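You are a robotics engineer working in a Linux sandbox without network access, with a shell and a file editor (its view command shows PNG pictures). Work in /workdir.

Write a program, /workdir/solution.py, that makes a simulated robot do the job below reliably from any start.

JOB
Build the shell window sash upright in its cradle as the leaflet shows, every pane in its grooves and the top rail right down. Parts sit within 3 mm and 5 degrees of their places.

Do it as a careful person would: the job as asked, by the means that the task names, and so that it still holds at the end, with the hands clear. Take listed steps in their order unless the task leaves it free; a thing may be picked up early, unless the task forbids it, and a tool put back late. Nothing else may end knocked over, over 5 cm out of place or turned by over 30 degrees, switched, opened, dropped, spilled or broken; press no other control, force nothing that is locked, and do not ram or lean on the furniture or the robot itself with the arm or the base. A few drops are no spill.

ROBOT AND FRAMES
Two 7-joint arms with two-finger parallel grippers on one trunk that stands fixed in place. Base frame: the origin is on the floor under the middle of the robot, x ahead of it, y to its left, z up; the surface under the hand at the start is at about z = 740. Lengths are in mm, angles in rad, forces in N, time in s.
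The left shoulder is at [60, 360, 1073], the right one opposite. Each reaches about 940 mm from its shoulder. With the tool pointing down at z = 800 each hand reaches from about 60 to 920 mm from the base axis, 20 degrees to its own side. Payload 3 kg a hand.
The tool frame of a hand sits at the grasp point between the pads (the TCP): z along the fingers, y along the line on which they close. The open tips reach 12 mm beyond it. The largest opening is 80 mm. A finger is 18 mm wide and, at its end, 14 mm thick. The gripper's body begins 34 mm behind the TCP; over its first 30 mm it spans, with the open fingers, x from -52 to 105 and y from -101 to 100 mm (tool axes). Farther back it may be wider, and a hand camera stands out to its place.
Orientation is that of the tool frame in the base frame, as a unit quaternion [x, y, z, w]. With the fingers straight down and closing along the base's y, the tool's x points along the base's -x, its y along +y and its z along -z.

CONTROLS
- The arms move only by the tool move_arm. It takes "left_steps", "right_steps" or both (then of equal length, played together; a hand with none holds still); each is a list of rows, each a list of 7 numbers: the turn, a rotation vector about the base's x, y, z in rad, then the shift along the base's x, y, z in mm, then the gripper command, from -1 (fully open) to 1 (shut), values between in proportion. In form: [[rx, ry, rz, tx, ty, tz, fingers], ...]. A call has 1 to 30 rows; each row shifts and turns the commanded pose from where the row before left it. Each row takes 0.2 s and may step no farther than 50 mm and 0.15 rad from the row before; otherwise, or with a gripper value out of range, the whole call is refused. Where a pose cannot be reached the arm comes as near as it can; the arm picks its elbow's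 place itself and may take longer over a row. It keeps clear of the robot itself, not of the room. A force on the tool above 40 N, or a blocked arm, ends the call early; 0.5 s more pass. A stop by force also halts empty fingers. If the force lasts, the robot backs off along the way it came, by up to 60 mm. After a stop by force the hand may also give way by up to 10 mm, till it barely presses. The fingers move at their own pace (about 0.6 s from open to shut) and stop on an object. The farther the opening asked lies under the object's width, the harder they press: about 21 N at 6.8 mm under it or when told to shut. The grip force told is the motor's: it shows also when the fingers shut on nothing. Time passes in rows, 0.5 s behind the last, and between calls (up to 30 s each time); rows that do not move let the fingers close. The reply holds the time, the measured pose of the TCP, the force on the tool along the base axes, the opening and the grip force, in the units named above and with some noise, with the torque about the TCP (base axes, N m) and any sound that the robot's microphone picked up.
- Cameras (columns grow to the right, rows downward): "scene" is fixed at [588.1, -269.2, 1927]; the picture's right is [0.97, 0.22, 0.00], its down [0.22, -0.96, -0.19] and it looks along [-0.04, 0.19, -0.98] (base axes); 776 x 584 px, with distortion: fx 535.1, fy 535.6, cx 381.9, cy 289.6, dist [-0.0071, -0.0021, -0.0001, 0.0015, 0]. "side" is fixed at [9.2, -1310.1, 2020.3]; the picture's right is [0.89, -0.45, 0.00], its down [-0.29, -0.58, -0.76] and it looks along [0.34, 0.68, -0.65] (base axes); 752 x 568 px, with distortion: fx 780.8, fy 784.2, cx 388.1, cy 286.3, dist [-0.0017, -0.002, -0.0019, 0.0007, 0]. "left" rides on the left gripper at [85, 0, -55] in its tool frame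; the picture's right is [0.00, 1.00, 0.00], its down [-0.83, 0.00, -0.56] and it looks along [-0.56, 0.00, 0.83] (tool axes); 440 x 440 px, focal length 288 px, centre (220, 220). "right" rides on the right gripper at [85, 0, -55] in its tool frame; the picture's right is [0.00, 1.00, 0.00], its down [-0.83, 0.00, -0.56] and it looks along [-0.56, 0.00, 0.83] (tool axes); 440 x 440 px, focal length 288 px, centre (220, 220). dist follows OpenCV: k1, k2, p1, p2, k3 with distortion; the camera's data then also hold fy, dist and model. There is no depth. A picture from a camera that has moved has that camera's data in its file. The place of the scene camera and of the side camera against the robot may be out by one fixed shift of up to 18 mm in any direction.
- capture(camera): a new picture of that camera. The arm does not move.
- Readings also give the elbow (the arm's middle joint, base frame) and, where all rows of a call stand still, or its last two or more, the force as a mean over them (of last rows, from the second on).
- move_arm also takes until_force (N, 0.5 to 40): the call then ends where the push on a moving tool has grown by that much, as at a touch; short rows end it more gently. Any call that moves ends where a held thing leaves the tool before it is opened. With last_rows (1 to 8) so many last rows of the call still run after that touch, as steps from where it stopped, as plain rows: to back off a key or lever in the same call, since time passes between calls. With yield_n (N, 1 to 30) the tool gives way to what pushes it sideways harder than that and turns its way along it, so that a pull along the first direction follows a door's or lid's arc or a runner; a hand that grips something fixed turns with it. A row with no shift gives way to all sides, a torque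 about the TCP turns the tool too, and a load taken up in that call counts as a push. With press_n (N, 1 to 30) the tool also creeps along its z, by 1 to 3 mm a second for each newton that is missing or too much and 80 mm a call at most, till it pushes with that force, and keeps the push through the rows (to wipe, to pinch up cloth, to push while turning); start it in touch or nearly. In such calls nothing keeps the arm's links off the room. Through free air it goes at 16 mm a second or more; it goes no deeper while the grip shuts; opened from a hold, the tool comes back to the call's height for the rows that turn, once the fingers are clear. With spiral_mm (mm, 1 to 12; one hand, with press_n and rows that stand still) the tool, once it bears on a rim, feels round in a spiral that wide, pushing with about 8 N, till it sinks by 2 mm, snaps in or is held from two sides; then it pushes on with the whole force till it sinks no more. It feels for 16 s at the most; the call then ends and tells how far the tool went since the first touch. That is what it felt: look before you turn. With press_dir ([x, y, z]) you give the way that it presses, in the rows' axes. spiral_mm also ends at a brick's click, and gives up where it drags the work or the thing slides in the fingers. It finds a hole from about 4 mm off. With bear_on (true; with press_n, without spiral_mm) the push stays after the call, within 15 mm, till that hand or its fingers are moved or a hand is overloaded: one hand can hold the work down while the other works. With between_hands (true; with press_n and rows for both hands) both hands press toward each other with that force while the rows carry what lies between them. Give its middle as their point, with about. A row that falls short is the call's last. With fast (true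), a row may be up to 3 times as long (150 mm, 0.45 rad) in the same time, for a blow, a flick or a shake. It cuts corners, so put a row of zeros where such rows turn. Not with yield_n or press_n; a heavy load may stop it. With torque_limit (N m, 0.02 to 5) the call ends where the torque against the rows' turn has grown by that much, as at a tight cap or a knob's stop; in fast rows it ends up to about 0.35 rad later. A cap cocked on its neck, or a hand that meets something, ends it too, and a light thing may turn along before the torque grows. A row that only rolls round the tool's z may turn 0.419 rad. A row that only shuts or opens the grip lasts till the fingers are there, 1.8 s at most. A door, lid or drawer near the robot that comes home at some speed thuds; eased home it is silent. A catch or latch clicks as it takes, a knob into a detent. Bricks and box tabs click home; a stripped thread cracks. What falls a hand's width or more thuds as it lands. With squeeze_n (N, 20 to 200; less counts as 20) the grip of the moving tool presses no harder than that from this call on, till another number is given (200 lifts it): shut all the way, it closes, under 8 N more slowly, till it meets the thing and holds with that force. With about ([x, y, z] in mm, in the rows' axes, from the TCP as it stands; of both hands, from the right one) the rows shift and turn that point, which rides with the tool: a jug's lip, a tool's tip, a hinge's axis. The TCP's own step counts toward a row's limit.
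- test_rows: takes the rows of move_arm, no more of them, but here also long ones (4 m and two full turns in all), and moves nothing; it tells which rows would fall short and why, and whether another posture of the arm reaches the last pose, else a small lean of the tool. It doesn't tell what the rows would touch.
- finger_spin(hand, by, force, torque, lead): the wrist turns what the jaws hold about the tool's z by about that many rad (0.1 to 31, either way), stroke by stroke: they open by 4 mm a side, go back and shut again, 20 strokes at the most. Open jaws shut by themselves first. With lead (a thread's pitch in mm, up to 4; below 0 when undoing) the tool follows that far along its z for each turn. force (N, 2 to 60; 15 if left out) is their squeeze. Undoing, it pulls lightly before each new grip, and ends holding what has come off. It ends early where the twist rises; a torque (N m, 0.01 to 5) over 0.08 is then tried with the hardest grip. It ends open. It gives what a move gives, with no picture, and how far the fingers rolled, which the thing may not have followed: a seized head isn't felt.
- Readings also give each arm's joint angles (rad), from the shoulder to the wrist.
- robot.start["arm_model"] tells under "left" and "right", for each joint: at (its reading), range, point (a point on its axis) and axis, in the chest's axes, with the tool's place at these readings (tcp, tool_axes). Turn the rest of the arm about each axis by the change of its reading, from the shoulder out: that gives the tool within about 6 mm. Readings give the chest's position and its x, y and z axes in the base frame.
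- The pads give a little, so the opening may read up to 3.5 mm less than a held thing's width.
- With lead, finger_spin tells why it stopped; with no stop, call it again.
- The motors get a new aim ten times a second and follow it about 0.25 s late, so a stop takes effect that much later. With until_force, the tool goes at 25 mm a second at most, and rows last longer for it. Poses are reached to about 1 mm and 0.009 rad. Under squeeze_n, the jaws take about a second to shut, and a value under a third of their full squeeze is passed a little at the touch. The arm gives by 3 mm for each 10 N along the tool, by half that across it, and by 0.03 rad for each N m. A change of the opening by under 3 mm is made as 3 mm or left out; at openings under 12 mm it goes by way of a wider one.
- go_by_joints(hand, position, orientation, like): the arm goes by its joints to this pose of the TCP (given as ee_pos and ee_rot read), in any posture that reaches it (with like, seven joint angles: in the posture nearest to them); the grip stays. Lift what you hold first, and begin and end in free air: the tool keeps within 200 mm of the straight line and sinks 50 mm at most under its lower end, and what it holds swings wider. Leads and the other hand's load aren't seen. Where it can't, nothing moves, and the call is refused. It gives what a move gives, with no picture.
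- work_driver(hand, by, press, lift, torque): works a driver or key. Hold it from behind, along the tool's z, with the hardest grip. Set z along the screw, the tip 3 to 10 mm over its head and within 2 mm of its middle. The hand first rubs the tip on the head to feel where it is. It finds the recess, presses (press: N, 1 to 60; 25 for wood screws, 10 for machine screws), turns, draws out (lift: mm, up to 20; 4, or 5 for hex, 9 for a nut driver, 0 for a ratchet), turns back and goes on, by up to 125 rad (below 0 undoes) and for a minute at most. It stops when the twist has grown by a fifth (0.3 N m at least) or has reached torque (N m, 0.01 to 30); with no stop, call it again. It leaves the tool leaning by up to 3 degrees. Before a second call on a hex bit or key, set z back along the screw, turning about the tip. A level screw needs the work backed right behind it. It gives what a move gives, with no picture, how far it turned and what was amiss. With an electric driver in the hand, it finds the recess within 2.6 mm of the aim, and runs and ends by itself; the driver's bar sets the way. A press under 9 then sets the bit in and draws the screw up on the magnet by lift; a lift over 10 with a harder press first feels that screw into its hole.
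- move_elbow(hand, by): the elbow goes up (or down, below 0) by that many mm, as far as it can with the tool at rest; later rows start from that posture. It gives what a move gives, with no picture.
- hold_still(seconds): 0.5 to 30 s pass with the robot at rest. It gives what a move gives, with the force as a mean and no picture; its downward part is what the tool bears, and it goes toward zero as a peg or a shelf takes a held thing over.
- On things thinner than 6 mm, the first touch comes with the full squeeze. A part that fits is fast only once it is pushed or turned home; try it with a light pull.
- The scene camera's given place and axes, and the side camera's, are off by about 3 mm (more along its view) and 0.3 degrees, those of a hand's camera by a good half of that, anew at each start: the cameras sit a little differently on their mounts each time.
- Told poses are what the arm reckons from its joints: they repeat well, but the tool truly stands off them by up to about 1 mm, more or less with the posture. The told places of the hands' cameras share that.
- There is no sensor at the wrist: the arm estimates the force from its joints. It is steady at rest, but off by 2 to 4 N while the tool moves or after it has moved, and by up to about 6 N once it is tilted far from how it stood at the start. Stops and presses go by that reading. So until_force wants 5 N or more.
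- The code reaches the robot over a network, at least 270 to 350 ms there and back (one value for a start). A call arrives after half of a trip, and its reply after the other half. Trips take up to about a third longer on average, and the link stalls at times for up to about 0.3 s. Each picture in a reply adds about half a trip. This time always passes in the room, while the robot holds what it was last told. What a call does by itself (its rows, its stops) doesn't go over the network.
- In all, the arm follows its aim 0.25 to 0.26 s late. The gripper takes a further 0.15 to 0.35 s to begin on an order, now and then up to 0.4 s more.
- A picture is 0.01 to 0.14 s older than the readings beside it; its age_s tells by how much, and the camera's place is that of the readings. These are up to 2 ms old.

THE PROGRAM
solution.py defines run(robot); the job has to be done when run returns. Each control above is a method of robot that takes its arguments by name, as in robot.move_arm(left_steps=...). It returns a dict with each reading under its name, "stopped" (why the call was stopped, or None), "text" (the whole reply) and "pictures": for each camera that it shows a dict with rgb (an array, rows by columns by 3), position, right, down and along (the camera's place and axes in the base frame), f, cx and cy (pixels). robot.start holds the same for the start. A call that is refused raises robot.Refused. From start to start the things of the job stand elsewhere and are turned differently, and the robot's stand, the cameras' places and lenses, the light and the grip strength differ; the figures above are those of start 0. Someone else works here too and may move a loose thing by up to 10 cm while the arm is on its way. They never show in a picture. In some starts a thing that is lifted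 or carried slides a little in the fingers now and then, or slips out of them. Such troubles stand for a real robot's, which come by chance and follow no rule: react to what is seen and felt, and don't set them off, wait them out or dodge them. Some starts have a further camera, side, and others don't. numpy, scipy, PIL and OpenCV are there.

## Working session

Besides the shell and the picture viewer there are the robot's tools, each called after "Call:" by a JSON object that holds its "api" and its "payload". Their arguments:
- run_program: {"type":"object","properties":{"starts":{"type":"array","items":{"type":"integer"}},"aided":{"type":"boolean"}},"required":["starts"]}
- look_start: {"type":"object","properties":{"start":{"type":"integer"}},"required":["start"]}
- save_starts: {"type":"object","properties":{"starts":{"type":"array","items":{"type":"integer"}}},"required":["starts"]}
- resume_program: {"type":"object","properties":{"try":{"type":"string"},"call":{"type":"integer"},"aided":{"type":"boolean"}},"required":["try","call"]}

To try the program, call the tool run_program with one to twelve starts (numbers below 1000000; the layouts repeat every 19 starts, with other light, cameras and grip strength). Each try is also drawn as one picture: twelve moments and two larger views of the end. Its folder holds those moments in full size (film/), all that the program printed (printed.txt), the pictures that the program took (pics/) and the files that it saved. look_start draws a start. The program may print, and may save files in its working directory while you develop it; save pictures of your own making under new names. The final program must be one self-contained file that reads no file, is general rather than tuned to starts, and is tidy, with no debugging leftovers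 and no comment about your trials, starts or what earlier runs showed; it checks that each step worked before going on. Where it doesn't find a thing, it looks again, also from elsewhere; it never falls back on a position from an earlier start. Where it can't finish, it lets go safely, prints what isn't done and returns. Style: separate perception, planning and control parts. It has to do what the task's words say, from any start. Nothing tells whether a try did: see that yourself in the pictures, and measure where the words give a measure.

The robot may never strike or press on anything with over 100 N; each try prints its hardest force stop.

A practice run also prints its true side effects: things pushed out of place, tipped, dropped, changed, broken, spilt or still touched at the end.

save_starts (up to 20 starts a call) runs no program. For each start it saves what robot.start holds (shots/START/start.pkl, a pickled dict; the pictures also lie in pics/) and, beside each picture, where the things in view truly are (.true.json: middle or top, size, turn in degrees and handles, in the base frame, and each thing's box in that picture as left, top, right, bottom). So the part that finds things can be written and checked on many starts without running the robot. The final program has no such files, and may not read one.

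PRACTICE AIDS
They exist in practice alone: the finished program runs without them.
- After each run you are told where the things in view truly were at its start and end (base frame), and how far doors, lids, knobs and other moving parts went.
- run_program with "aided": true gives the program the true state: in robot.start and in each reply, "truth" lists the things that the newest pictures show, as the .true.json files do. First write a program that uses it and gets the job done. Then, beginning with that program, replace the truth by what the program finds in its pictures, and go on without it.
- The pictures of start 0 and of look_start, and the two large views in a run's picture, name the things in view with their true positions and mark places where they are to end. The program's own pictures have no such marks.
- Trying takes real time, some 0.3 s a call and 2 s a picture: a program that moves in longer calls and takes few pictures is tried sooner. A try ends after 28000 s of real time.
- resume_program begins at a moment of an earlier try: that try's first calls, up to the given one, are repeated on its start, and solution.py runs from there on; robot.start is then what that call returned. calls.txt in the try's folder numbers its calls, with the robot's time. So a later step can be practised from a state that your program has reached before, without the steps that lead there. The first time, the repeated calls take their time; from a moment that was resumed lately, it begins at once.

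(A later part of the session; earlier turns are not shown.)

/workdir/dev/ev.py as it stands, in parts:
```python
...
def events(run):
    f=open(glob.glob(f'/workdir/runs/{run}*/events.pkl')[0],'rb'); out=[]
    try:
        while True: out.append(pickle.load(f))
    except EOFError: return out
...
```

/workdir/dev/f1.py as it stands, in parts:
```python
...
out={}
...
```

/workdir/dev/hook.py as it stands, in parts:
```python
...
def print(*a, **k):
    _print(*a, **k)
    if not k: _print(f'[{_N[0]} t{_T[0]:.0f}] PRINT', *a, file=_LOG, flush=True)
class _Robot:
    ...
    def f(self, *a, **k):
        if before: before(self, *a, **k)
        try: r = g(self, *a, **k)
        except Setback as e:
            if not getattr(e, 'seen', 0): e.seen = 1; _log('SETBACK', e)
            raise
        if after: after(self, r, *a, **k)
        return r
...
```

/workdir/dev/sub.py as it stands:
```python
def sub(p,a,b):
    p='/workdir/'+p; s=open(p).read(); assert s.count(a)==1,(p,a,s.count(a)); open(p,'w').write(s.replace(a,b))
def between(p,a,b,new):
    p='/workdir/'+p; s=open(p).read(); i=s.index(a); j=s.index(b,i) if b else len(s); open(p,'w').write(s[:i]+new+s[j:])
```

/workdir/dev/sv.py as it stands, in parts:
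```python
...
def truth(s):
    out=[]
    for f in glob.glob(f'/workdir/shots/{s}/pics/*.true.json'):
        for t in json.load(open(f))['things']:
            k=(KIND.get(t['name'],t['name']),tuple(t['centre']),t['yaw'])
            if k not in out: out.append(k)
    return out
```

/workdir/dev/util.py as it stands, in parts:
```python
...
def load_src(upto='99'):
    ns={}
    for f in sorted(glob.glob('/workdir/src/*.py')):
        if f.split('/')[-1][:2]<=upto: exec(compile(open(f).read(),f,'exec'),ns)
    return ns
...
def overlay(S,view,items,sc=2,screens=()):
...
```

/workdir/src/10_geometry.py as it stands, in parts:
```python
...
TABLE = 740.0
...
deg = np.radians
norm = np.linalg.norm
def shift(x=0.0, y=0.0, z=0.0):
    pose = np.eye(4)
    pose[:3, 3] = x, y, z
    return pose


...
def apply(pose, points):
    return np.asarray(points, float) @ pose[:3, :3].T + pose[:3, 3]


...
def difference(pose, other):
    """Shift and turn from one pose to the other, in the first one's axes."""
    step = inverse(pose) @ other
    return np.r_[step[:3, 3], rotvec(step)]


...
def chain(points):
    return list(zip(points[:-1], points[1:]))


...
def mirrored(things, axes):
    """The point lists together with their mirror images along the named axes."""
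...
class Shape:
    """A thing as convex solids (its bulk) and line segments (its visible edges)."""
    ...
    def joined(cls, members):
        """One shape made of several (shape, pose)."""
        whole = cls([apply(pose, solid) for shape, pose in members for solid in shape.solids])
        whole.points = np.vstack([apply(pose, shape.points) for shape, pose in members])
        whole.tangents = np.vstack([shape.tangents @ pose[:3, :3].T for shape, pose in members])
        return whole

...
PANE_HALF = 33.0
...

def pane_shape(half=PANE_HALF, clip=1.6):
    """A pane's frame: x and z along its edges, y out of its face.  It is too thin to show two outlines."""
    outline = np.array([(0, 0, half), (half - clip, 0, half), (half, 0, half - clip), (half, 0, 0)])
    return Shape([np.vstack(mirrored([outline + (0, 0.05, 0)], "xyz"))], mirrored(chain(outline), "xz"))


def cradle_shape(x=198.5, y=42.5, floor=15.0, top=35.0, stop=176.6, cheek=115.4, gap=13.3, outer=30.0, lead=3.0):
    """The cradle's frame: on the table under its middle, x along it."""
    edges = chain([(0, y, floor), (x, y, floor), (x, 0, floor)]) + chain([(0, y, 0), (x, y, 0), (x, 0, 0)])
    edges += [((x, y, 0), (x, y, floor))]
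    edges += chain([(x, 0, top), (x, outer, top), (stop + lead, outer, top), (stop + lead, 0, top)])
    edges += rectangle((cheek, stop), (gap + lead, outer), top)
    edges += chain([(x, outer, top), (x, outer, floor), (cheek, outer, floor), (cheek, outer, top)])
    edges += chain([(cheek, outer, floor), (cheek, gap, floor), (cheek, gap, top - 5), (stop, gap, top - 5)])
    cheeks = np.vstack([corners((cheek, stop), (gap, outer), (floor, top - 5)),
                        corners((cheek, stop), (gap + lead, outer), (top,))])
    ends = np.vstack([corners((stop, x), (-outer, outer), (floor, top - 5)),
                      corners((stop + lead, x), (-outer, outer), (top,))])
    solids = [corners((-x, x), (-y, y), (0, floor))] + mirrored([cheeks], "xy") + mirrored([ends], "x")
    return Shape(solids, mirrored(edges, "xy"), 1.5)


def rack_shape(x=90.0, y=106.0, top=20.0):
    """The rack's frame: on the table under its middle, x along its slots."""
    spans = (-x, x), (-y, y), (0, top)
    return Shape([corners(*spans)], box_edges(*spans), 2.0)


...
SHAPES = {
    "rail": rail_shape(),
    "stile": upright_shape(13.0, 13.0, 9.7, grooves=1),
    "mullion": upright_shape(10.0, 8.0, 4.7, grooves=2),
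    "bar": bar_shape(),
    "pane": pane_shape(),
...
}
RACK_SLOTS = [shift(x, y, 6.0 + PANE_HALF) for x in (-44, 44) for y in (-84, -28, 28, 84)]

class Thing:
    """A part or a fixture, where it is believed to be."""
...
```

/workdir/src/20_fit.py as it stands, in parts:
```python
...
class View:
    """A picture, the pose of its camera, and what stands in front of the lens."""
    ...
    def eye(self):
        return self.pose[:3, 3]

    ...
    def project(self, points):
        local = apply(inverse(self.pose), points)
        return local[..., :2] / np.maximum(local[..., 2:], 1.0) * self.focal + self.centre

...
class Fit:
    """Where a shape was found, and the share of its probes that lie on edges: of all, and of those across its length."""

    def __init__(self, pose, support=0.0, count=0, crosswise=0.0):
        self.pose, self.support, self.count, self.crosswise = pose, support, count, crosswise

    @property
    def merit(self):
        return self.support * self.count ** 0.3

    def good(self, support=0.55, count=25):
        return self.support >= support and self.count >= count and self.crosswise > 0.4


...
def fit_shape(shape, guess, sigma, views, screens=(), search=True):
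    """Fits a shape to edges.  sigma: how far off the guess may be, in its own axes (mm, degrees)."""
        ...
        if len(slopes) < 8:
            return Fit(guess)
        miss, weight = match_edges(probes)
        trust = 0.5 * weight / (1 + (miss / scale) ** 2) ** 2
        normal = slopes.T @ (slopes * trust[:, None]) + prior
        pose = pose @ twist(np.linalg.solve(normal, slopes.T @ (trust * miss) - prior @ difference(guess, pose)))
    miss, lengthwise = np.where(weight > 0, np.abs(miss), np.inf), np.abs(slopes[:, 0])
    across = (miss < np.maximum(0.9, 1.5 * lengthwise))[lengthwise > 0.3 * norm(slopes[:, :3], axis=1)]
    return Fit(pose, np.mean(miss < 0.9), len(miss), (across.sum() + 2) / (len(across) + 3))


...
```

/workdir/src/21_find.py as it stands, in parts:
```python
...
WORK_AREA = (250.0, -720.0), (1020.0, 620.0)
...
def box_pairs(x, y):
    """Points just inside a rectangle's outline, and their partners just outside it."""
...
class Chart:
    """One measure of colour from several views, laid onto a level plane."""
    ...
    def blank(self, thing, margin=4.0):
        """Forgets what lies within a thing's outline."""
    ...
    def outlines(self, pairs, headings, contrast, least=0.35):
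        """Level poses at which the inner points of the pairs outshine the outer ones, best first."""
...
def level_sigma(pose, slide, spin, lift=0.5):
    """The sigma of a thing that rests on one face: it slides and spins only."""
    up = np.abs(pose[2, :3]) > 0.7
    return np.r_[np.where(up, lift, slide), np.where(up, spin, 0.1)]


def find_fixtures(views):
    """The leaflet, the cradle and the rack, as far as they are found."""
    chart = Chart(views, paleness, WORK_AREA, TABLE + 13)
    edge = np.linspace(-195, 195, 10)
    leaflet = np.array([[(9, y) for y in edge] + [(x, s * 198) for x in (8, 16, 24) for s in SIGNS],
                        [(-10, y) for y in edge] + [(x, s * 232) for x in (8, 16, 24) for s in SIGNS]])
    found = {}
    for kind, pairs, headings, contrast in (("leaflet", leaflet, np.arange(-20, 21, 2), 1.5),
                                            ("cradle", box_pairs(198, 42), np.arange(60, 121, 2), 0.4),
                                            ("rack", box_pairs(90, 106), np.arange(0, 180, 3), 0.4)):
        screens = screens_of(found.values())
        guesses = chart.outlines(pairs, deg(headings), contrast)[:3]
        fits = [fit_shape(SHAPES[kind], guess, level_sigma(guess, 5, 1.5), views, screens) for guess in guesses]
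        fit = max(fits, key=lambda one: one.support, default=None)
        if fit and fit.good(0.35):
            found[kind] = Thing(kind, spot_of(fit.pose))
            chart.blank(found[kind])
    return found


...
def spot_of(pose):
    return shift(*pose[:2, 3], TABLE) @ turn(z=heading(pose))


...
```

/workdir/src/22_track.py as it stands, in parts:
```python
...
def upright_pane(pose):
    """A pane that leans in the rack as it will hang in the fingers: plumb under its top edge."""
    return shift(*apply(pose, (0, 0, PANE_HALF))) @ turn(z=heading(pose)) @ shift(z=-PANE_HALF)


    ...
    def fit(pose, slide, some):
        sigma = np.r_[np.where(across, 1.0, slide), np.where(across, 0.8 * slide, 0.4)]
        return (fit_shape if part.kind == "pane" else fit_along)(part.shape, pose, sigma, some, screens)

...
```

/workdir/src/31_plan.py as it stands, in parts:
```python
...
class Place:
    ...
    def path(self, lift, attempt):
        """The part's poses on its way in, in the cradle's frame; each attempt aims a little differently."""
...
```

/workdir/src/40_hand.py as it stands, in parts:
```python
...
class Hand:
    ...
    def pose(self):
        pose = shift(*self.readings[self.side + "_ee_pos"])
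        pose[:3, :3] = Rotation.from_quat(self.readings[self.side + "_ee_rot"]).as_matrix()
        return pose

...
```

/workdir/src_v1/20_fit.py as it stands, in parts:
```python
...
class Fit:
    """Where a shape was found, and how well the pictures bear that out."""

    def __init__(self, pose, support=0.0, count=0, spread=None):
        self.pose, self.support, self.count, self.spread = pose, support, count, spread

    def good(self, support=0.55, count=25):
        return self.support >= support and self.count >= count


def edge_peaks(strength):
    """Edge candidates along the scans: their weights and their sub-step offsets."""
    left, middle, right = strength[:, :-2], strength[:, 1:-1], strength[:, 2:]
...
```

View /workdir/v/a.png

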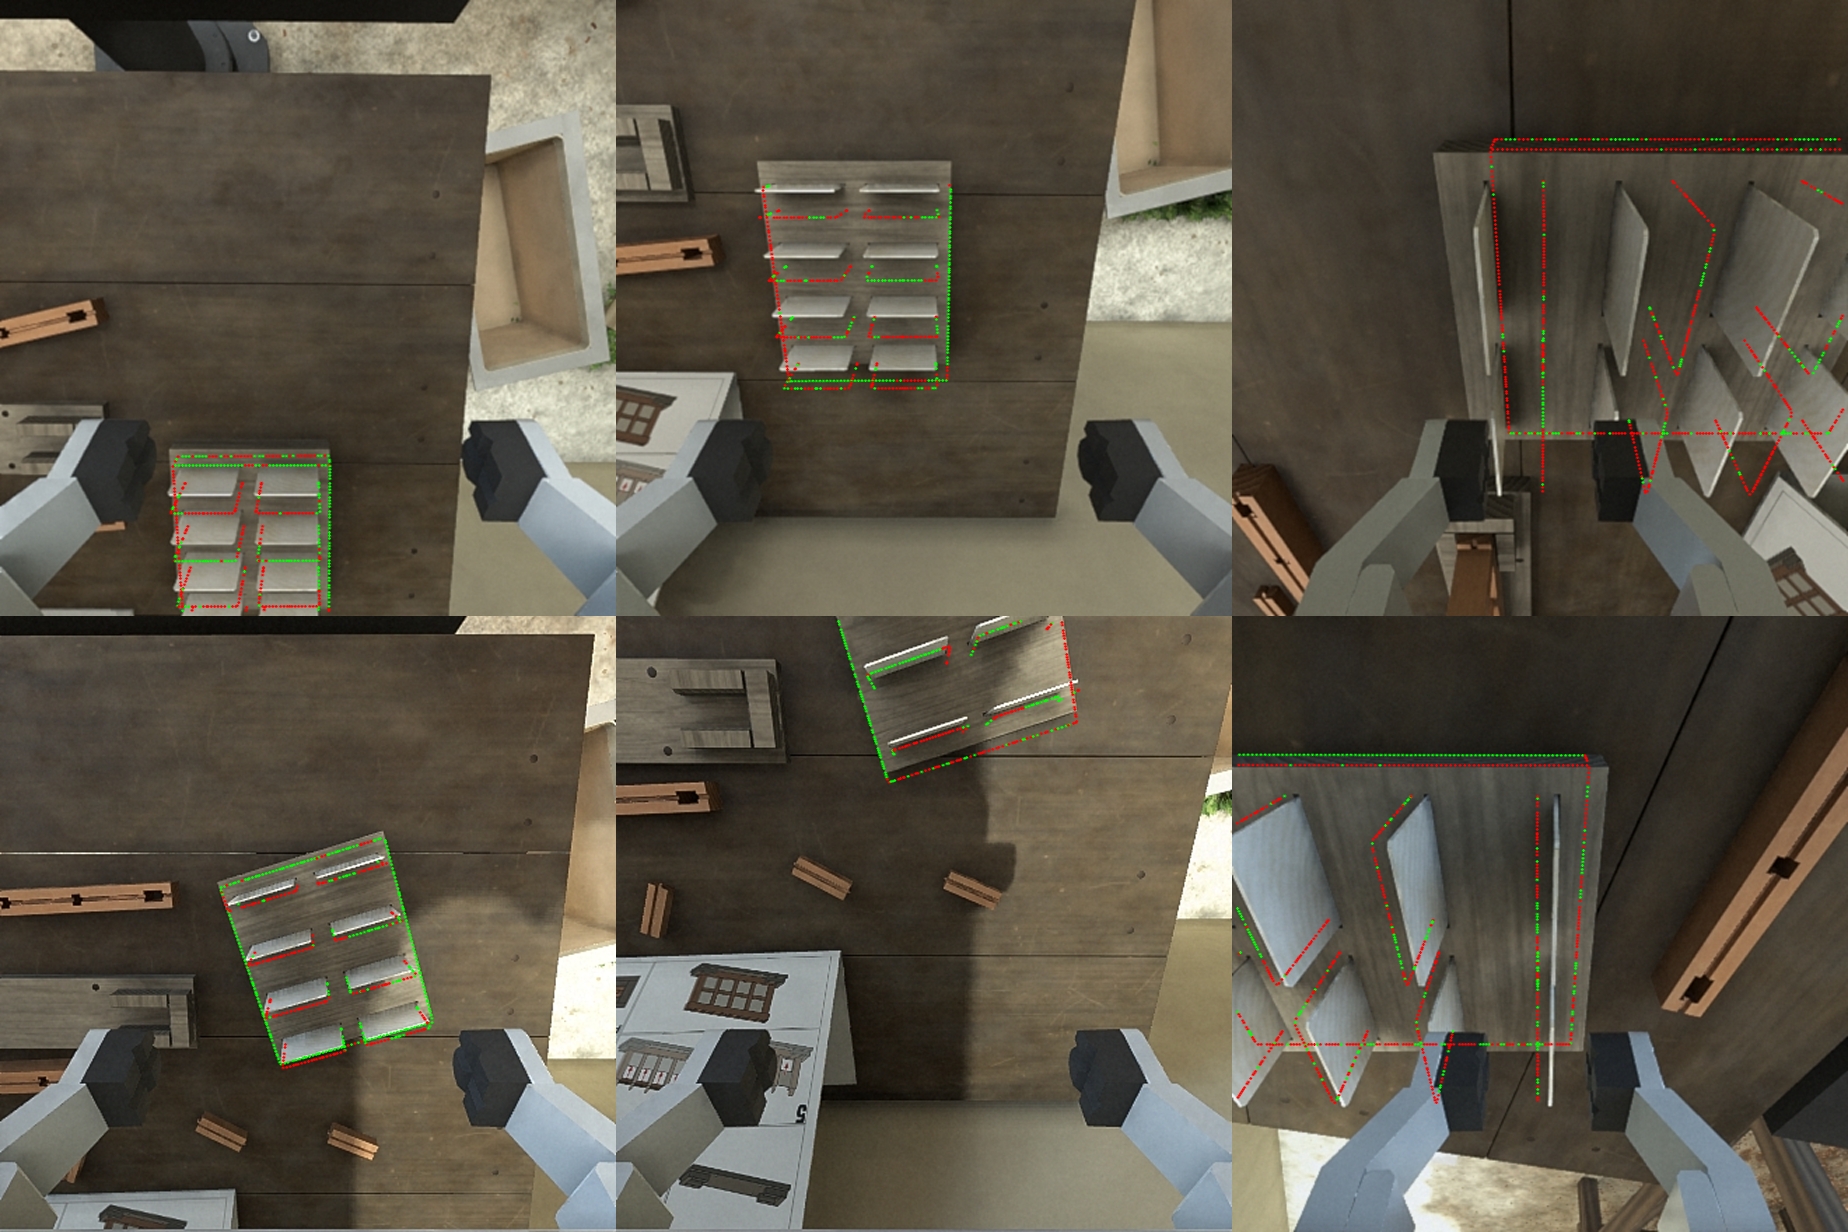

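```bash
cd /workdir/dev && cat f1.py | head -12; cat > e.py <<'EOF'
from sub import *
sub('src/20_fit.py','''    """Where a shape was found, and the share of its probes that lie on edges: of all, and of those across its length."""

    def __init__(self, pose, support=0.0, count=0, crosswise=0.0):
        self.pose, self.support, self.count, self.crosswise = pose, support, count, crosswise
''','''    """Where a shape was found, and how well the pictures bear that out.

    count      the number of probes
    support    the share of them that lie on an edge
    crosswise  the same for the edges that run across the shape's length
    clarity    the support with faint edges counting less
    """

    def __init__(self, pose, count=0, support=0.0, crosswise=0.0, clarity=0.0):
        self.pose, self.count, self.support, self.crosswise, self.clarity = pose, count, support, crosswise, clarity
''')
sub('src/20_fit.py','return Fit(pose, np.mean(miss < 0.9), len(miss), (across.sum() + 2) / (len(across) + 3))',
 'return Fit(pose, len(miss), np.mean(miss < 0.9), (across.sum() + 2) / (len(across) + 3), np.mean((miss < 0.9) * weight ** 2))')
sub('src/21_find.py','def find_fixtures(views):','''def fit_rack(guess, slots, views, screens, reach):
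    """Fits the rack with the panes in these slots.  Its grain shows faint edges everywhere, so the clearest fit wins."""
    shape = Shape.joined([(SHAPES["rack"], np.eye(4))] + [(SHAPES["pane"], slot) for slot in slots])
    guesses = [guess @ shift(y=by) for by in np.arange(-reach, reach + 1, 7)]
    return max((fit_shape(shape, one, level_sigma(one, 3, 1), views, screens) for one in guesses), key=lambda fit: fit.clarity)


def find_fixtures(views):''')
EOF
python e.py; cat > surveys.py <<'EOF'
from ev import *
from sv import truth,survey
import os
def survey_views(S,run):
    E=events(run); st=[e[2] for e in E if e[1]=='state'][0]
    caps=[e for e in E if e[1]=='call' and e[2]=='capture'][:6]
    return [S['View'](list(e[4]['pictures'].values())[0],st['hands'][e[3]['camera']][0],80) for e in caps],st,E
RUNS=sorted(os.path.basename(os.path.dirname(p)) for p in glob.glob('/workdir/runs/*/events.pkl') if int(p.split('/')[3][:3])>=8)
def rack_truth(s):
    P=np.array([c for k,c,y in truth(s%19) if k=='pane']); return P.mean(0) if len(P)==8 else np.full(3,np.nan)
EOF
cat > x2.py <<'EOF'
from surveys import *
S=load_src(); globals().update(S); np.set_printoptions(precision=1,suppress=True,linewidth=200)
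import time
for run in RUNS[int(sys.argv[1])::2]:
    V,st,E=survey_views(S,run); T=rack_truth(int(run.split('start')[1])); old=st['fixtures']['rack']
    chart=Chart(V,paleness,WORK_AREA,TABLE+13); [chart.blank(Thing(k,st['fixtures'][k])) for k in('leaflet','cradle')]
    G=chart.outlines(box_pairs(90,106),deg(np.arange(0,180,3)),0.4)[:3]; t=time.time()
    F=[fit_rack(g,RACK_SLOTS,V,[],28) for g in G[:1]]; f=F[0]
    shape = Shape.joined([(SHAPES["rack"], np.eye(4))] + [(SHAPES["pane"], slot) for slot in RACK_SLOTS])
    alt=[fit_shape(shape,f.pose@shift(y=y),level_sigma(f.pose,1,.5),V) for y in(-56,-22,-8,8,22,56)]
    print(run,'old',(old[:3,3]-T)[:2],'chart',[(g[:3,3]-T)[:2] for g in G[:2]],'new',(f.pose[:3,3]-T)[:2],f'{f.support:.2f} {f.clarity:.2f} alt',' '.join(f'{a.clarity:.2f}' for a in alt),f'{time.time()-t:.0f}s')
EOF
export OMP_NUM_THREADS=1; python x2.py 0 > /tmp/a.txt & python x2.py 1 | sed 's/array//g'; wait; sed 's/array//g' /tmp/a.txt
```

```text
from sv import *
import time
S=load_src(); globals().update(S)
np.set_printoptions(precision=1,suppress=True,linewidth=200)
out={}
for s in map(int,sys.argv[1:]):
    st,log,pics=survey(s); t=time.time()
    m={h:camera_mount(st['pictures'][h],st[h+'_grip_width']) for h in('left','right')}
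    views=[View(p,m[c],80) for c,p,_ in pics[:6]]
    fx=find_fixtures(views); c=fx.get('cradle')
    W=find_wood(views,['rail']*2+['stile']*2+['mullion']*3+['bar']*4,list(fx.values()))
    tr=truth(s)
009_start20 old [1.9 0.5] chart [([-4.5,  2.5]), ([25.5, 11.5])] new [3.4 0.9] 0.69 0.55 alt 0.41 0.25 0.28 0.27 0.27 0.50 2s
009_start26 old [0.2 0.4] chart [([ 0.8, -3.5]), ([-122.2,  338.5])] new [ 0.4 -0.3] 0.76 0.55 alt 0.42 0.29 0.29 0.30 0.30 0.50 3s
010_start38 old [7.7 2. ] chart [([ 5.8, -2.1]), ([17.8,  0.9])] new [2.9 0.5] 0.66 0.52 alt 0.45 0.35 0.36 0.35 0.36 0.39 2s
010_start40 old [ 0.6 -0.6] chart [([ 1.9, -0.4]), ([-13.1,  38.6])] new [2.7 1.9] 0.70 0.56 alt 0.49 0.28 0.30 0.43 0.24 0.41 2s
010_start44 old [-0.8  2.2] chart [([-2.2,  2.4]), ([-14.2, -27.6])] new [0.5 1.6] 0.73 0.58 alt 0.43 0.28 0.33 0.33 0.32 0.49 2s
010_start47 old [-2.4  3.3] chart [([-1.5,  4.6]), ([22.5, 10.6])] new [1.1 2.3] 0.70 0.58 alt 0.43 0.21 0.28 0.28 0.31 0.49 2s
008_start4 old [-2.1  0.3] chart [([-3., -2.]), ([27., -2.])] new [-1.   0.2] 0.73 0.55 alt 0.42 0.30 0.32 0.33 0.30 0.50 3s
009_start24 old [ 0.1 -0.2] chart [([-1.2,  0.6]), ([ 22.8, -14.4])] new [ 1.9 -1.7] 0.71 0.52 alt 0.42 0.25 0.26 0.34 0.29 0.44 3s
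009_start33 old [0.4 0.5] chart [([0.9, 2.9]), ([30.9, -6.1])] new [ 1.4 -0.4] 0.80 0.64 alt 0.48 0.32 0.34 0.30 0.34 0.53 3s
010_start39 old [-0.1 -0. ] chart [([-4.5, -0.5]), ([22.5,  5.5])] new [ 2.8 -0.5] 0.60 0.49 alt 0.38 0.18 0.23 0.45 0.28 0.48 2s
010_start41 old [0.4 1.5] chart [([-4. ,  3.8]), ([26. ,  9.8])] new [2. 2.] 0.71 0.57 alt 0.42 0.22 0.28 0.52 0.30 0.52 2s
010_start46 old [-0.5  1.1] chart [([-1. , -2.4]), ([ -4. , -29.4])] new [2.6 0.1] 0.63 0.47 alt 0.34 0.21 0.24 0.26 0.23 0.33 2s
010_start48 old [23.9  0.8] chart [([20. , -8.2]), ([8. , 0.8])] new [ 3.1 -0.7] 0.63 0.47 alt 0.43 0.22 0.29 0.37 0.24 0.35 3s
```

```bash
cd /workdir/dev && cat > x2.py <<'EOF'
from surveys import *
S=load_src(); globals().update(S); np.set_printoptions(precision=1,suppress=True,linewidth=200)
for run in RUNS[int(sys.argv[1])::2]:
    V,st,E=survey_views(S,run); T=rack_truth(int(run.split('start')[1])); rack=fit_rack(st['fixtures']['rack'],RACK_SLOTS,V,[],28).pose; rack=spot_of(rack); old=st['fixtures']['rack']
    o=[]; state=None
    for e in E:
        if e[1]=='state': state=e[2]
        if e[1]=='fit' and e[3]=='pane' and e[2]=='look_closer' and len(o)<8:
            slots=[s for s in RACK_SLOTS if any(k=='pane' and norm((old@s-p)[:3,3])<15 for k,p in state['loose'])]
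            v=View(pic(E,e[0]),st['hands']['left'][0],26); f=fit_rack(rack,slots,[v],[],14)
            slot=min(slots,key=lambda s:norm((old@s-e[4])[:3,3]))
            g=fit_shape(SHAPES['pane'],f.pose@slot,(0.3,0.7,0.3,1,0.2,0.3),[v],[(SHAPES['rack'],f.pose)])
            o.append(f"{(f.pose[:3,3]-T)[:2]}{f.support:.2f}/{f.clarity:.2f}:{difference(f.pose@slot,upright_pane(g.pose))[1]:.1f}/{g.clarity:.2f}")
    print(run[4:],' '.join(o))
EOF
export OMP_NUM_THREADS=1; python x2.py 0 > /tmp/a.txt & python x2.py 1 | sed 's/  */ /g;s/\[ /[/g'; wait; sed 's/  */ /g;s/\[ /[/g' /tmp/a.txt
```

```text
start20 [3.1 0.4]0.59/0.45:0.0/0.77 [3.5 -2.4]0.71/0.56:-0.1/0.86
start26 [1. 0.1]0.75/0.54:-1.7/0.77 [4.7 -0. ]0.72/0.57:1.7/0.87 [2.6 -1.1]0.76/0.55:0.1/0.88 [3. -2.4]0.65/0.42:0.3/0.86 [2.3 2.7]0.76/0.53:0.4/0.76 [-0.6 3.9]0.78/0.54:1.5/0.66 [-0.4 6.7]0.81/0.62:-1.9/0.89 [-6.9 -4.7]0.74/0.58:-0.7/0.84
start38 [1. 5.3]0.54/0.39:0.1/0.58 [2.4 -0.4]0.59/0.43:1.6/0.69 [10.3 -0.6]0.69/0.51:-0.0/0.77 [9.6 1.4]0.60/0.44:0.0/0.86 [8. -0.6]0.61/0.47:1.4/0.77 [8.2 -3.7]0.68/0.54:2.0/0.59 [4.8 -2.6]0.85/0.66:1.7/0.66 [7.6 -2.8]0.73/0.61:1.3/0.79
start40 [0.4 -0.8]0.63/0.45:-1.8/0.83 [3.7 -1.5]0.63/0.48:-1.8/0.76 [6. 1.7]0.56/0.37:1.8/0.46 [3.6 -3. ]0.65/0.51:0.2/0.82 [1.5 -0.9]0.70/0.50:-0.4/0.80 [5.6 -1.8]0.66/0.50:-0.0/0.83 [5. -4.5]0.75/0.60:-1.6/0.58 [5.9 -1.8]0.90/0.72:0.4/0.63
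start44 [0.4 -0.1]0.78/0.60:-1.9/0.83 [1.2 -1.4]0.62/0.47:-0.8/0.64 [-1.5 1.1]0.62/0.46:1.3/0.76 [-3.5 0.7]0.64/0.47:-0.1/0.84 [-3.7 2. ]0.70/0.55:-0.2/0.88 [0.8 3.1]0.72/0.57:-0.0/0.89 [0.3 5.3]0.81/0.64:-0.3/0.90 [-2.8 -5.4]0.80/0.62:0.6/0.84
start47 [1.9 -2.5]0.62/0.50:0.1/0.86 [0.8 2.2]0.64/0.51:-1.7/0.73 [-0.7 0.1]0.58/0.43:-1.6/0.79 [1.1 1.8]0.68/0.55:-0.4/0.59 [1.8 0.4]0.64/0.50:0.1/0.82 [3. 2.7]0.62/0.49:0.1/0.67 [0.6 4.7]0.67/0.49:1.3/0.54 [-1.2 -2.4]0.88/0.71:-0.1/0.55
start4 [0.9 -4.8]0.62/0.46:-0.0/0.76 [0.9 1.9]0.67/0.51:-0.2/0.71 [-0.3 0. ]0.68/0.49:-0.0/0.85 [-1.3 -1.3]0.65/0.50:-0.8/0.85 [-1.9 -4.8]0.64/0.46:-0.1/0.88 [-1.9 -3. ]0.79/0.58:-0.0/0.88 [-3.8 -5.1]0.81/0.62:-1.8/0.88 [-3.8 -2.5]1.00/0.80:-1.8/0.86
start24 [-0.4 1.4]0.66/0.50:-1.7/0.79 [1.5 -1.9]0.64/0.49:-0.1/0.88 [0.7 0.5]0.68/0.51:0.2/0.87 [1. 1.4]0.69/0.55:0.1/0.88 [1.8 3.1]0.68/0.50:-1.6/0.85 [4. 1.6]0.68/0.52:-0.0/0.87 [3. 4.2]0.78/0.61:0.3/0.87 [0.8 2.5]0.99/0.79:0.2/0.82
start33 
start39 [2.2 3.4]0.59/0.47:0.0/0.76 [6.5 -2.1]0.54/0.39:-0.0/0.71 [2.2 2.2]0.61/0.45:-0.8/0.80 [7.6 -1.7]0.56/0.40:0.0/0.62 [3.9 4. ]0.62/0.42:0.2/0.75 [8.8 -1.3]0.60/0.43:-0.0/0.62 [3.1 3.2]0.78/0.54:-1.5/0.57 [3.8 -2.5]0.57/0.41:0.0/0.36
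start41 [2.5 0. ]0.56/0.44:0.0/0.74 [3.4 -1.8]0.59/0.47:0.1/0.78 [3.1 0.5]0.61/0.46:0.1/0.88 [3.7 -0.7]0.62/0.51:1.1/0.88 [2.9 1. ]0.61/0.47:0.2/0.89 [4.3 -1.6]0.67/0.57:0.1/0.88 [2.9 -4.7]0.80/0.65:0.0/0.89 [3.8 -1.7]0.90/0.75:0.9/0.74
start46 [-0.7 -0.4]0.61/0.40:-2.2/0.82 [3.1 -0.2]0.57/0.38:-0.0/0.86 [2.7 -0.5]0.55/0.36:-0.6/0.84 [4. -0.]0.58/0.37:-0.0/0.83 [4.8 -0.2]0.61/0.42:1.6/0.76 [2.7 0.4]0.73/0.52:-1.4/0.77 [2.7 2.6]0.84/0.58:1.6/0.68 [1.2 4.7]0.90/0.69:2.1/0.84
start48 [2.3 -5.4]0.54/0.38:1.7/0.52 [2.6 -3.2]0.56/0.38:1.7/0.54 [2.2 -0.7]0.48/0.31:1.7/0.60 [2.5 -3.1]0.50/0.33:1.7/0.60 [0. -0.7]0.57/0.37:-1.7/0.70 [0.6 -2.8]0.64/0.46:-0.1/0.61 [2.1 3. ]0.50/0.33:1.6/0.56 [0.5 3.4]0.66/0.47:-0.1/0.53
```

```bash
cd /workdir/dev && cat > x2.py <<'EOF'
from surveys import *
S=load_src(); globals().update(S); np.set_printoptions(precision=1,suppress=True,linewidth=200)
ims=[]
for run in('010_start41','010_start39'):
    V,st,E=survey_views(S,run); rack=spot_of(fit_rack(st['fixtures']['rack'],RACK_SLOTS,V,[],28).pose)
    e=[e for e in E if e[1]=='fit' and e[3]=='pane' and e[2]=='look_closer'][0]
    v=View(pic(E,e[0]),st['hands']['left'][0],26); f=fit_rack(rack,RACK_SLOTS,[v],[],14)
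    ims.append(overlay(S,v,[(SHAPES['rack'],f.pose)]+[(SHAPES['pane'],f.pose@s) for s in RACK_SLOTS],2.2)[130:900])
cv2.imwrite('../v/a.png',np.hstack(ims))
EOF
python x2.py
```

```text
(no output)
```

View /workdir/v/a.png

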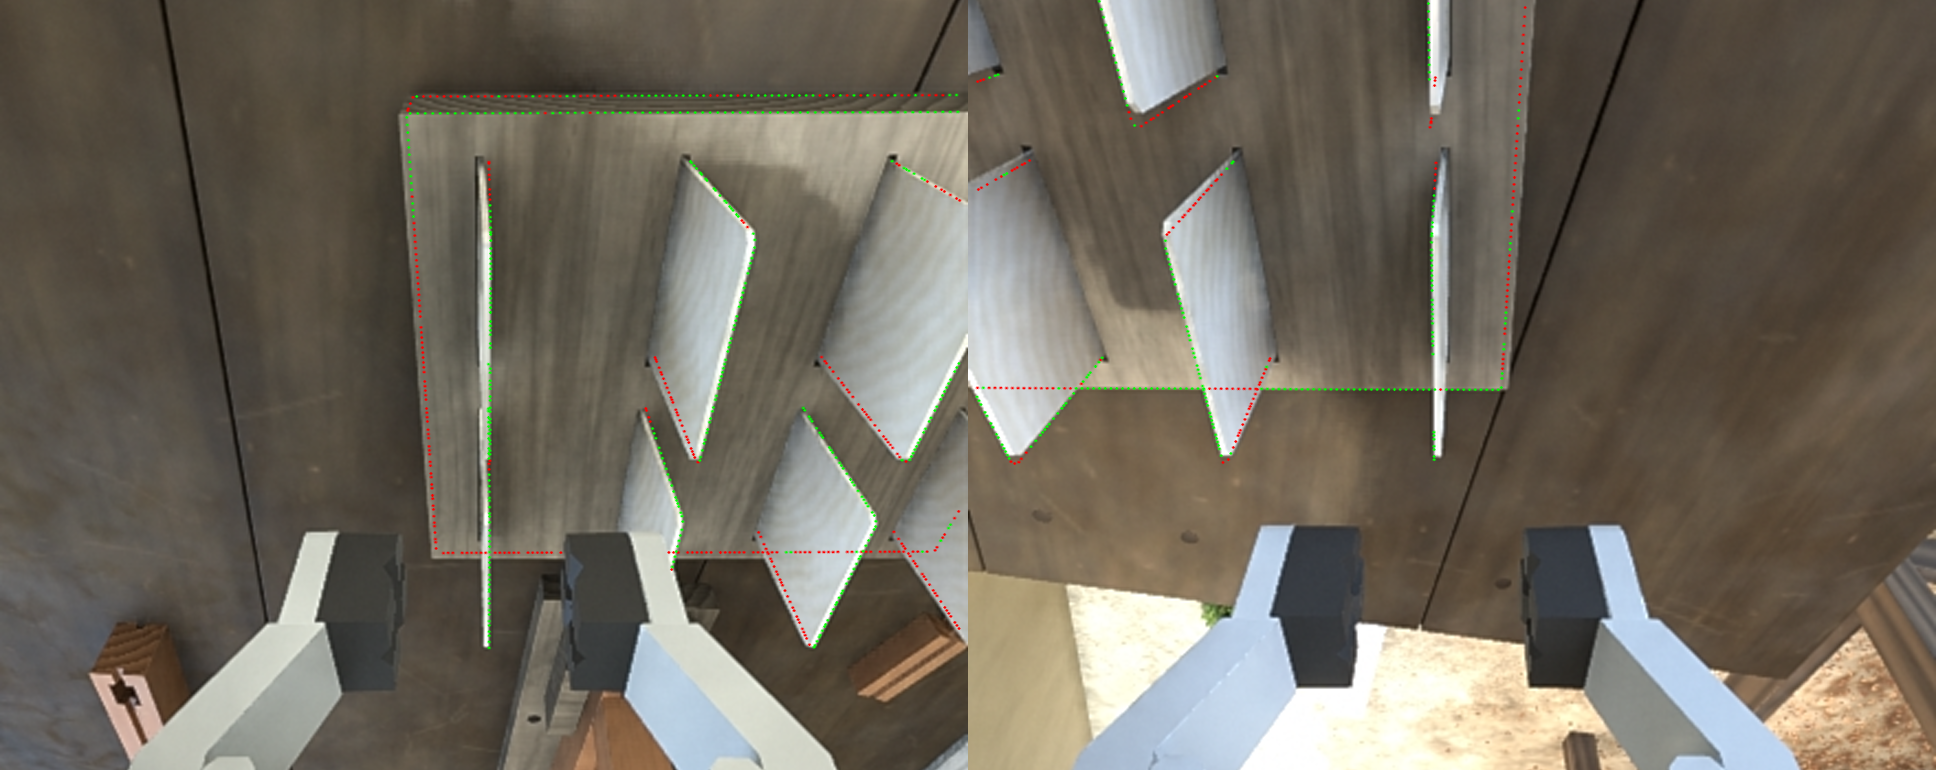

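```bash
cd /workdir/dev && cat > x2.py <<'EOF'
from surveys import *
S=load_src(); globals().update(S); np.set_printoptions(precision=2,suppress=True,linewidth=200)
def thick(half,t,clip=1.6):
    o=np.array([(0,t,half),(half-clip,t,half),(half,t,half-clip),(half,t,0)])
    return Shape([np.vstack(mirrored([o],'xyz'))],mirrored(chain(o),'xyz'))
D=[]
for run in RUNS:
    V,st,E=survey_views(S,run); rack=spot_of(fit_rack(st['fixtures']['rack'],RACK_SLOTS,V,[],28).pose)
    for e in [e for e in E if e[1]=='fit' and e[3]=='pane' and e[2]=='look_closer'][:1]:
        D.append([View(pic(E,e[0]),st['hands']['left'][0],26),rack,V[4:]])
    del E
def score(p,search=False):
    sh=Shape.joined([(rack_shape(p[0],p[1],p[2]),np.eye(4))]+[(thick(p[5],p[6]),shift(x*p[3],y*p[7],p[4])) for x in(-1,1) for y in(-3,-1,1,3)])
    o=[]
    for d in D:
        f=fit_shape(sh,d[1],(2,2,1,.3,.3,.7) if search else (1,1,1,.3,.3,.5),[d[0]],[],search); o.append(f.clarity)
        if search: d[1]=f.pose
    return np.mean(o)
p=np.array([91,107,20,44,39,33,0.9,28.]); st=np.array([1,1,1,.7,.7,.5,.2,.2])
for it in range(4):
    score(p,True); b=score(p)
    for k in range(8):
        for s in(1,-1):
            for _ in range(3):
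                q=p.copy(); q[k]+=s*st[k]; c=score(q)
                if c>b: b,p=c,q
                else: break
    print(p,b,flush=True); st*=0.6
EOF
OMP_NUM_THREADS=1 python x2.py
```

```text
[ 91.  107.   22.   44.7  39.   33.    0.5  28.2] 0.6588961
[ 91.   107.    22.    44.28  39.    32.7    0.5   28.2 ] 0.6798627
[ 91.   106.64  22.72  44.28  39.    32.7    0.5   28.2 ] 0.68513894
[ 91.   106.64  22.72  44.28  39.15  32.7    0.5   28.2 ] 0.68802005
```

```bash
cd /workdir/dev && cat > e.py <<'EOF'
from sub import *
between('src/10_geometry.py','def pane_shape','def cradle_shape','''def pane_shape(half=PANE_HALF, y=0.0, clip=1.6):
    """A pane's frame: x and z along its edges, y out of its face.  Only from close by does it show two outlines."""
    outline = np.array([(0, y, half), (half - clip, y, half), (half, y, half - clip), (half, y, 0)])
    return Shape([np.vstack(mirrored([outline + (0, 0.05, 0)], "xyz"))], mirrored(chain(outline), "xyz" if y else "xz"))


''')
sub('src/10_geometry.py','x=90.0, y=106.0, top=20.0','x=91.0, y=106.5, top=22.3')
sub('src/10_geometry.py','RACK_SLOTS =','PANE_CLOSE_UP = pane_shape(32.8, 0.6)\nRACK_SLOTS =')
between('src/21_find.py','def fit_rack','def find_fixtures','''def fit_rack(guess, slots, pane, views, screens, reach):
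    """Fits the rack with panes in these slots.  Its grain shows faint edges everywhere, so the clearest fit wins."""
    shape = Shape.joined([(SHAPES["rack"], np.eye(4))] + [(pane, slot) for slot in slots])
    guesses = [guess @ shift(y=by) for by in np.arange(-reach, reach + 1, 7)]
    return max((fit_shape(shape, one, (3, 3, 0.7, 0.25, 0.25, 1), views, screens) for one in guesses), key=lambda fit: fit.clarity)


''')
EOF
python e.py; cat > x2.py <<'EOF'
from surveys import *
S=load_src(); globals().update(S); np.set_printoptions(precision=0,suppress=True,linewidth=200)
for run in RUNS[int(sys.argv[1])::2]:
    V,st,E=survey_views(S,run); T=rack_truth(int(run.split('start')[1])); f=fit_rack(st['fixtures']['rack'],RACK_SLOTS,SHAPES['pane'],V,[],28); rack=spot_of(f.pose); old=st['fixtures']['rack']
    o=[f'S{(rack[:3,3]-T)[:2]}{f.clarity:.2f}']; state=None
    for e in E:
        if e[1]=='state': state=e[2]
        if e[1]=='fit' and e[3]=='pane' and e[2]=='look_closer' and len(o)<9:
            slots=[s for s in RACK_SLOTS if any(k=='pane' and norm((old@s-p)[:3,3])<15 for k,p in state['loose'])]
            v=View(pic(E,e[0]),st['hands']['left'][0],26); f=fit_rack(rack,slots,PANE_CLOSE_UP,[v],[],7); rack=spot_of(f.pose)
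            slot=min(slots,key=lambda s:norm((old@s-e[4])[:3,3]))
            g=fit_shape(PANE_CLOSE_UP,f.pose@slot,(0.3,1,0.3,2,0.2,0.3),[v],[(SHAPES['rack'],f.pose)])
            o.append(f"{(f.pose[:3,3]-T)[:2]}{f.clarity:.2f}:{difference(f.pose@slot,upright_pane(g.pose))[1]:.1f}/{g.clarity:.2f}")
    print(run[4:],' '.join(o))
EOF
export OMP_NUM_THREADS=1; python x2.py 0 > /tmp/a.txt & python x2.py 1 | sed 's/  */ /g;s/\[ /[/g;s/\. / /g;s/\.\]/]/g;s/0\././g'; wait; sed 's/  */ /g;s/\[ /[/g;s/\. / /g;s/\.\]/]/g;s/0\././g' /tmp/a.txt
```

```text
start20 S[3 1].65 [2 -0].65:-.5/.41 [4 0].50:1.3/.68
start26 S[3 -1].56 [2 0].71:-.3/.77 [4 -1].70:.8/.54 [4 -1].67:.1/.55 [3 -1].65:.0/.63 [2 0].56:2.3/.84 [0 1].55:2.6/.70 [-3 3].68:-1.6/.79 [-4 1].64:-.2/.74
start38 S[2 1].60 [0 1].66:-.4/.66 [1 -1].64:.0/.53 [9 2].63:-.1/.69 [11 1].61:.2/.90 [10 3].51:3.0/.87 [6 0].67:1.6/.84 [3 -0].66:1.6/.82 [7 -0].73:.3/.75
start40 S[3 2].61 [1 -1].64:-.2/.79 [3 0].57:-.6/.74 [7 1].54:-2.6/.45 [4 -1].56:-.2/.46 [3 -1].57:.2/.46 [4 1].65:.0/.58 [3 -1].67:-.2/.67 [4 0].72:.4/.73
start44 S[0 2].57 [1 0].74:-.4/.84 [1 -2].64:-1.4/.66 [1 1].56:3.5/.77 [-3 -0].73:.3/.85 [-2 3].70:-.2/.59 [-1 1].79:-.1/.88 [-2 2].72:-1.7/.87 [-2 -1].69:-1.5/.71
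start47 S[1 1].67 [1 0].78:-.4/.73 [1 1].64:-.5/.68 [1 1].72:.2/.74 [1 0].77:.2/.72 [1 1].71:1.7/.69 [1 -0].63:-.4/.62 [-1 1].68:-3.8/.59 [-1 0].63:-3.6/.73
start4 S[-1 1].54 [-1 -1].63:-.6/.66 [1 3].65:.3/.53 [-1 -1].62:.5/.73 [-1 0].73:.3/.88 [-3 -1].63:.1/.86 [-3 0].66:.1/.52 [-5 -1].62:-1.8/.62 [-5 0].67:-1.6/.68
start24 S[2 -2].55 [1 2].56:.0/.58 [1 -2].60:.6/.65 [2 1].70:.1/.55 [1 3].66:-.1/.83 [2 0].68:.5/.71 [2 -0].63:-.0/.54 [1 1].66:-.2/.45 [-1 1].62:-1.9/.58
start33 S[3 -0].57
start39 S[3 -1].53 [1 1].62:-.6/.59 [4 -0].51:-1.6/.49 [3 1].55:.1/.53 [4 0].48:-2.5/.50 [4 1].47:.0/.77 [7 0].42:-1.1/.38 [3 0].52:-1.8/.66 [7 2].49:-.3/.41
start41 S[2 2].65 [1 -0].66:1.0/.40 [2 1].69:-.5/.69 [5 0].64:.2/.57 [4 1].71:.4/.89 [4 0].63:.7/.57 [3 1].71:.7/.53 [2 -1].70:-1.7/.62 [3 1].76:-.2/.66
start46 S[2 -0].55 [0 0].64:-.4/.84 [2 0].68:.1/.76 [3 -0].66:.2/.75 [2 1].64:1.1/.63 [4 -1].51:-.2/.48 [2 1].59:-1.5/.75 [1 0].64:.1/.58 [1 2].58:3.6/.74
start48 S[2 -0].58 [1 -1].59:-.1/.61 [1 -0].54:-.3/.66 [1 -1].47:-.1/.61 [1 -0].48:-.3/.73 [1 -1].43:.1/.64 [2 -0].50:.1/.70 [1 0].47:-.2/.61 [1 1].55:-.0/.67
```

```bash
cd /workdir/dev && cat > x2.py <<'EOF'
from surveys import *
S=load_src(); globals().update(S); ims=[]
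for run,ks in(('010_start44',[2]),('010_start47',[6]),('010_start46',[7]),('010_start40',[2,3]),('010_start39',[3,5]),('010_start41',[0])):
    V,st,E=survey_views(S,run); rack=spot_of(fit_rack(st['fixtures']['rack'],RACK_SLOTS,SHAPES['pane'],V,[],28).pose); old=st['fixtures']['rack']; k=0
    for e in E:
        if e[1]=='state': state=e[2]
        if e[1]=='fit' and e[3]=='pane' and e[2]=='look_closer' and k<=max(ks):
            slots=[s for s in RACK_SLOTS if any(k=='pane' and norm((old@s-p)[:3,3])<15 for k,p in state['loose'])]
            v=View(pic(E,e[0]),st['hands']['left'][0],26); f=fit_rack(rack,slots,PANE_CLOSE_UP,[v],[],7); rack=spot_of(f.pose)
            slot=min(slots,key=lambda s:norm((old@s-e[4])[:3,3]))
            g=fit_shape(PANE_CLOSE_UP,f.pose@slot,(0.3,1,0.3,2,0.2,0.3),[v],[(SHAPES['rack'],f.pose)])
            if k in ks:
                im=overlay(S,v,[(PANE_CLOSE_UP,g.pose)],4,[(SHAPES['rack'],f.pose)])
                for q in v.project(apply(f.pose@slot,[(x,0,33) for x in(-30,0,30)])): cv2.circle(im,tuple(np.rint((q+.5)*4-.5).astype(int)),3,(255,0,0),-1)
                ims.append(im[600:1500,780:980])
            k+=1
cv2.imwrite('../v/a.png',np.hstack(ims))
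EOF
python x2.py
```

```text
(no output)
```

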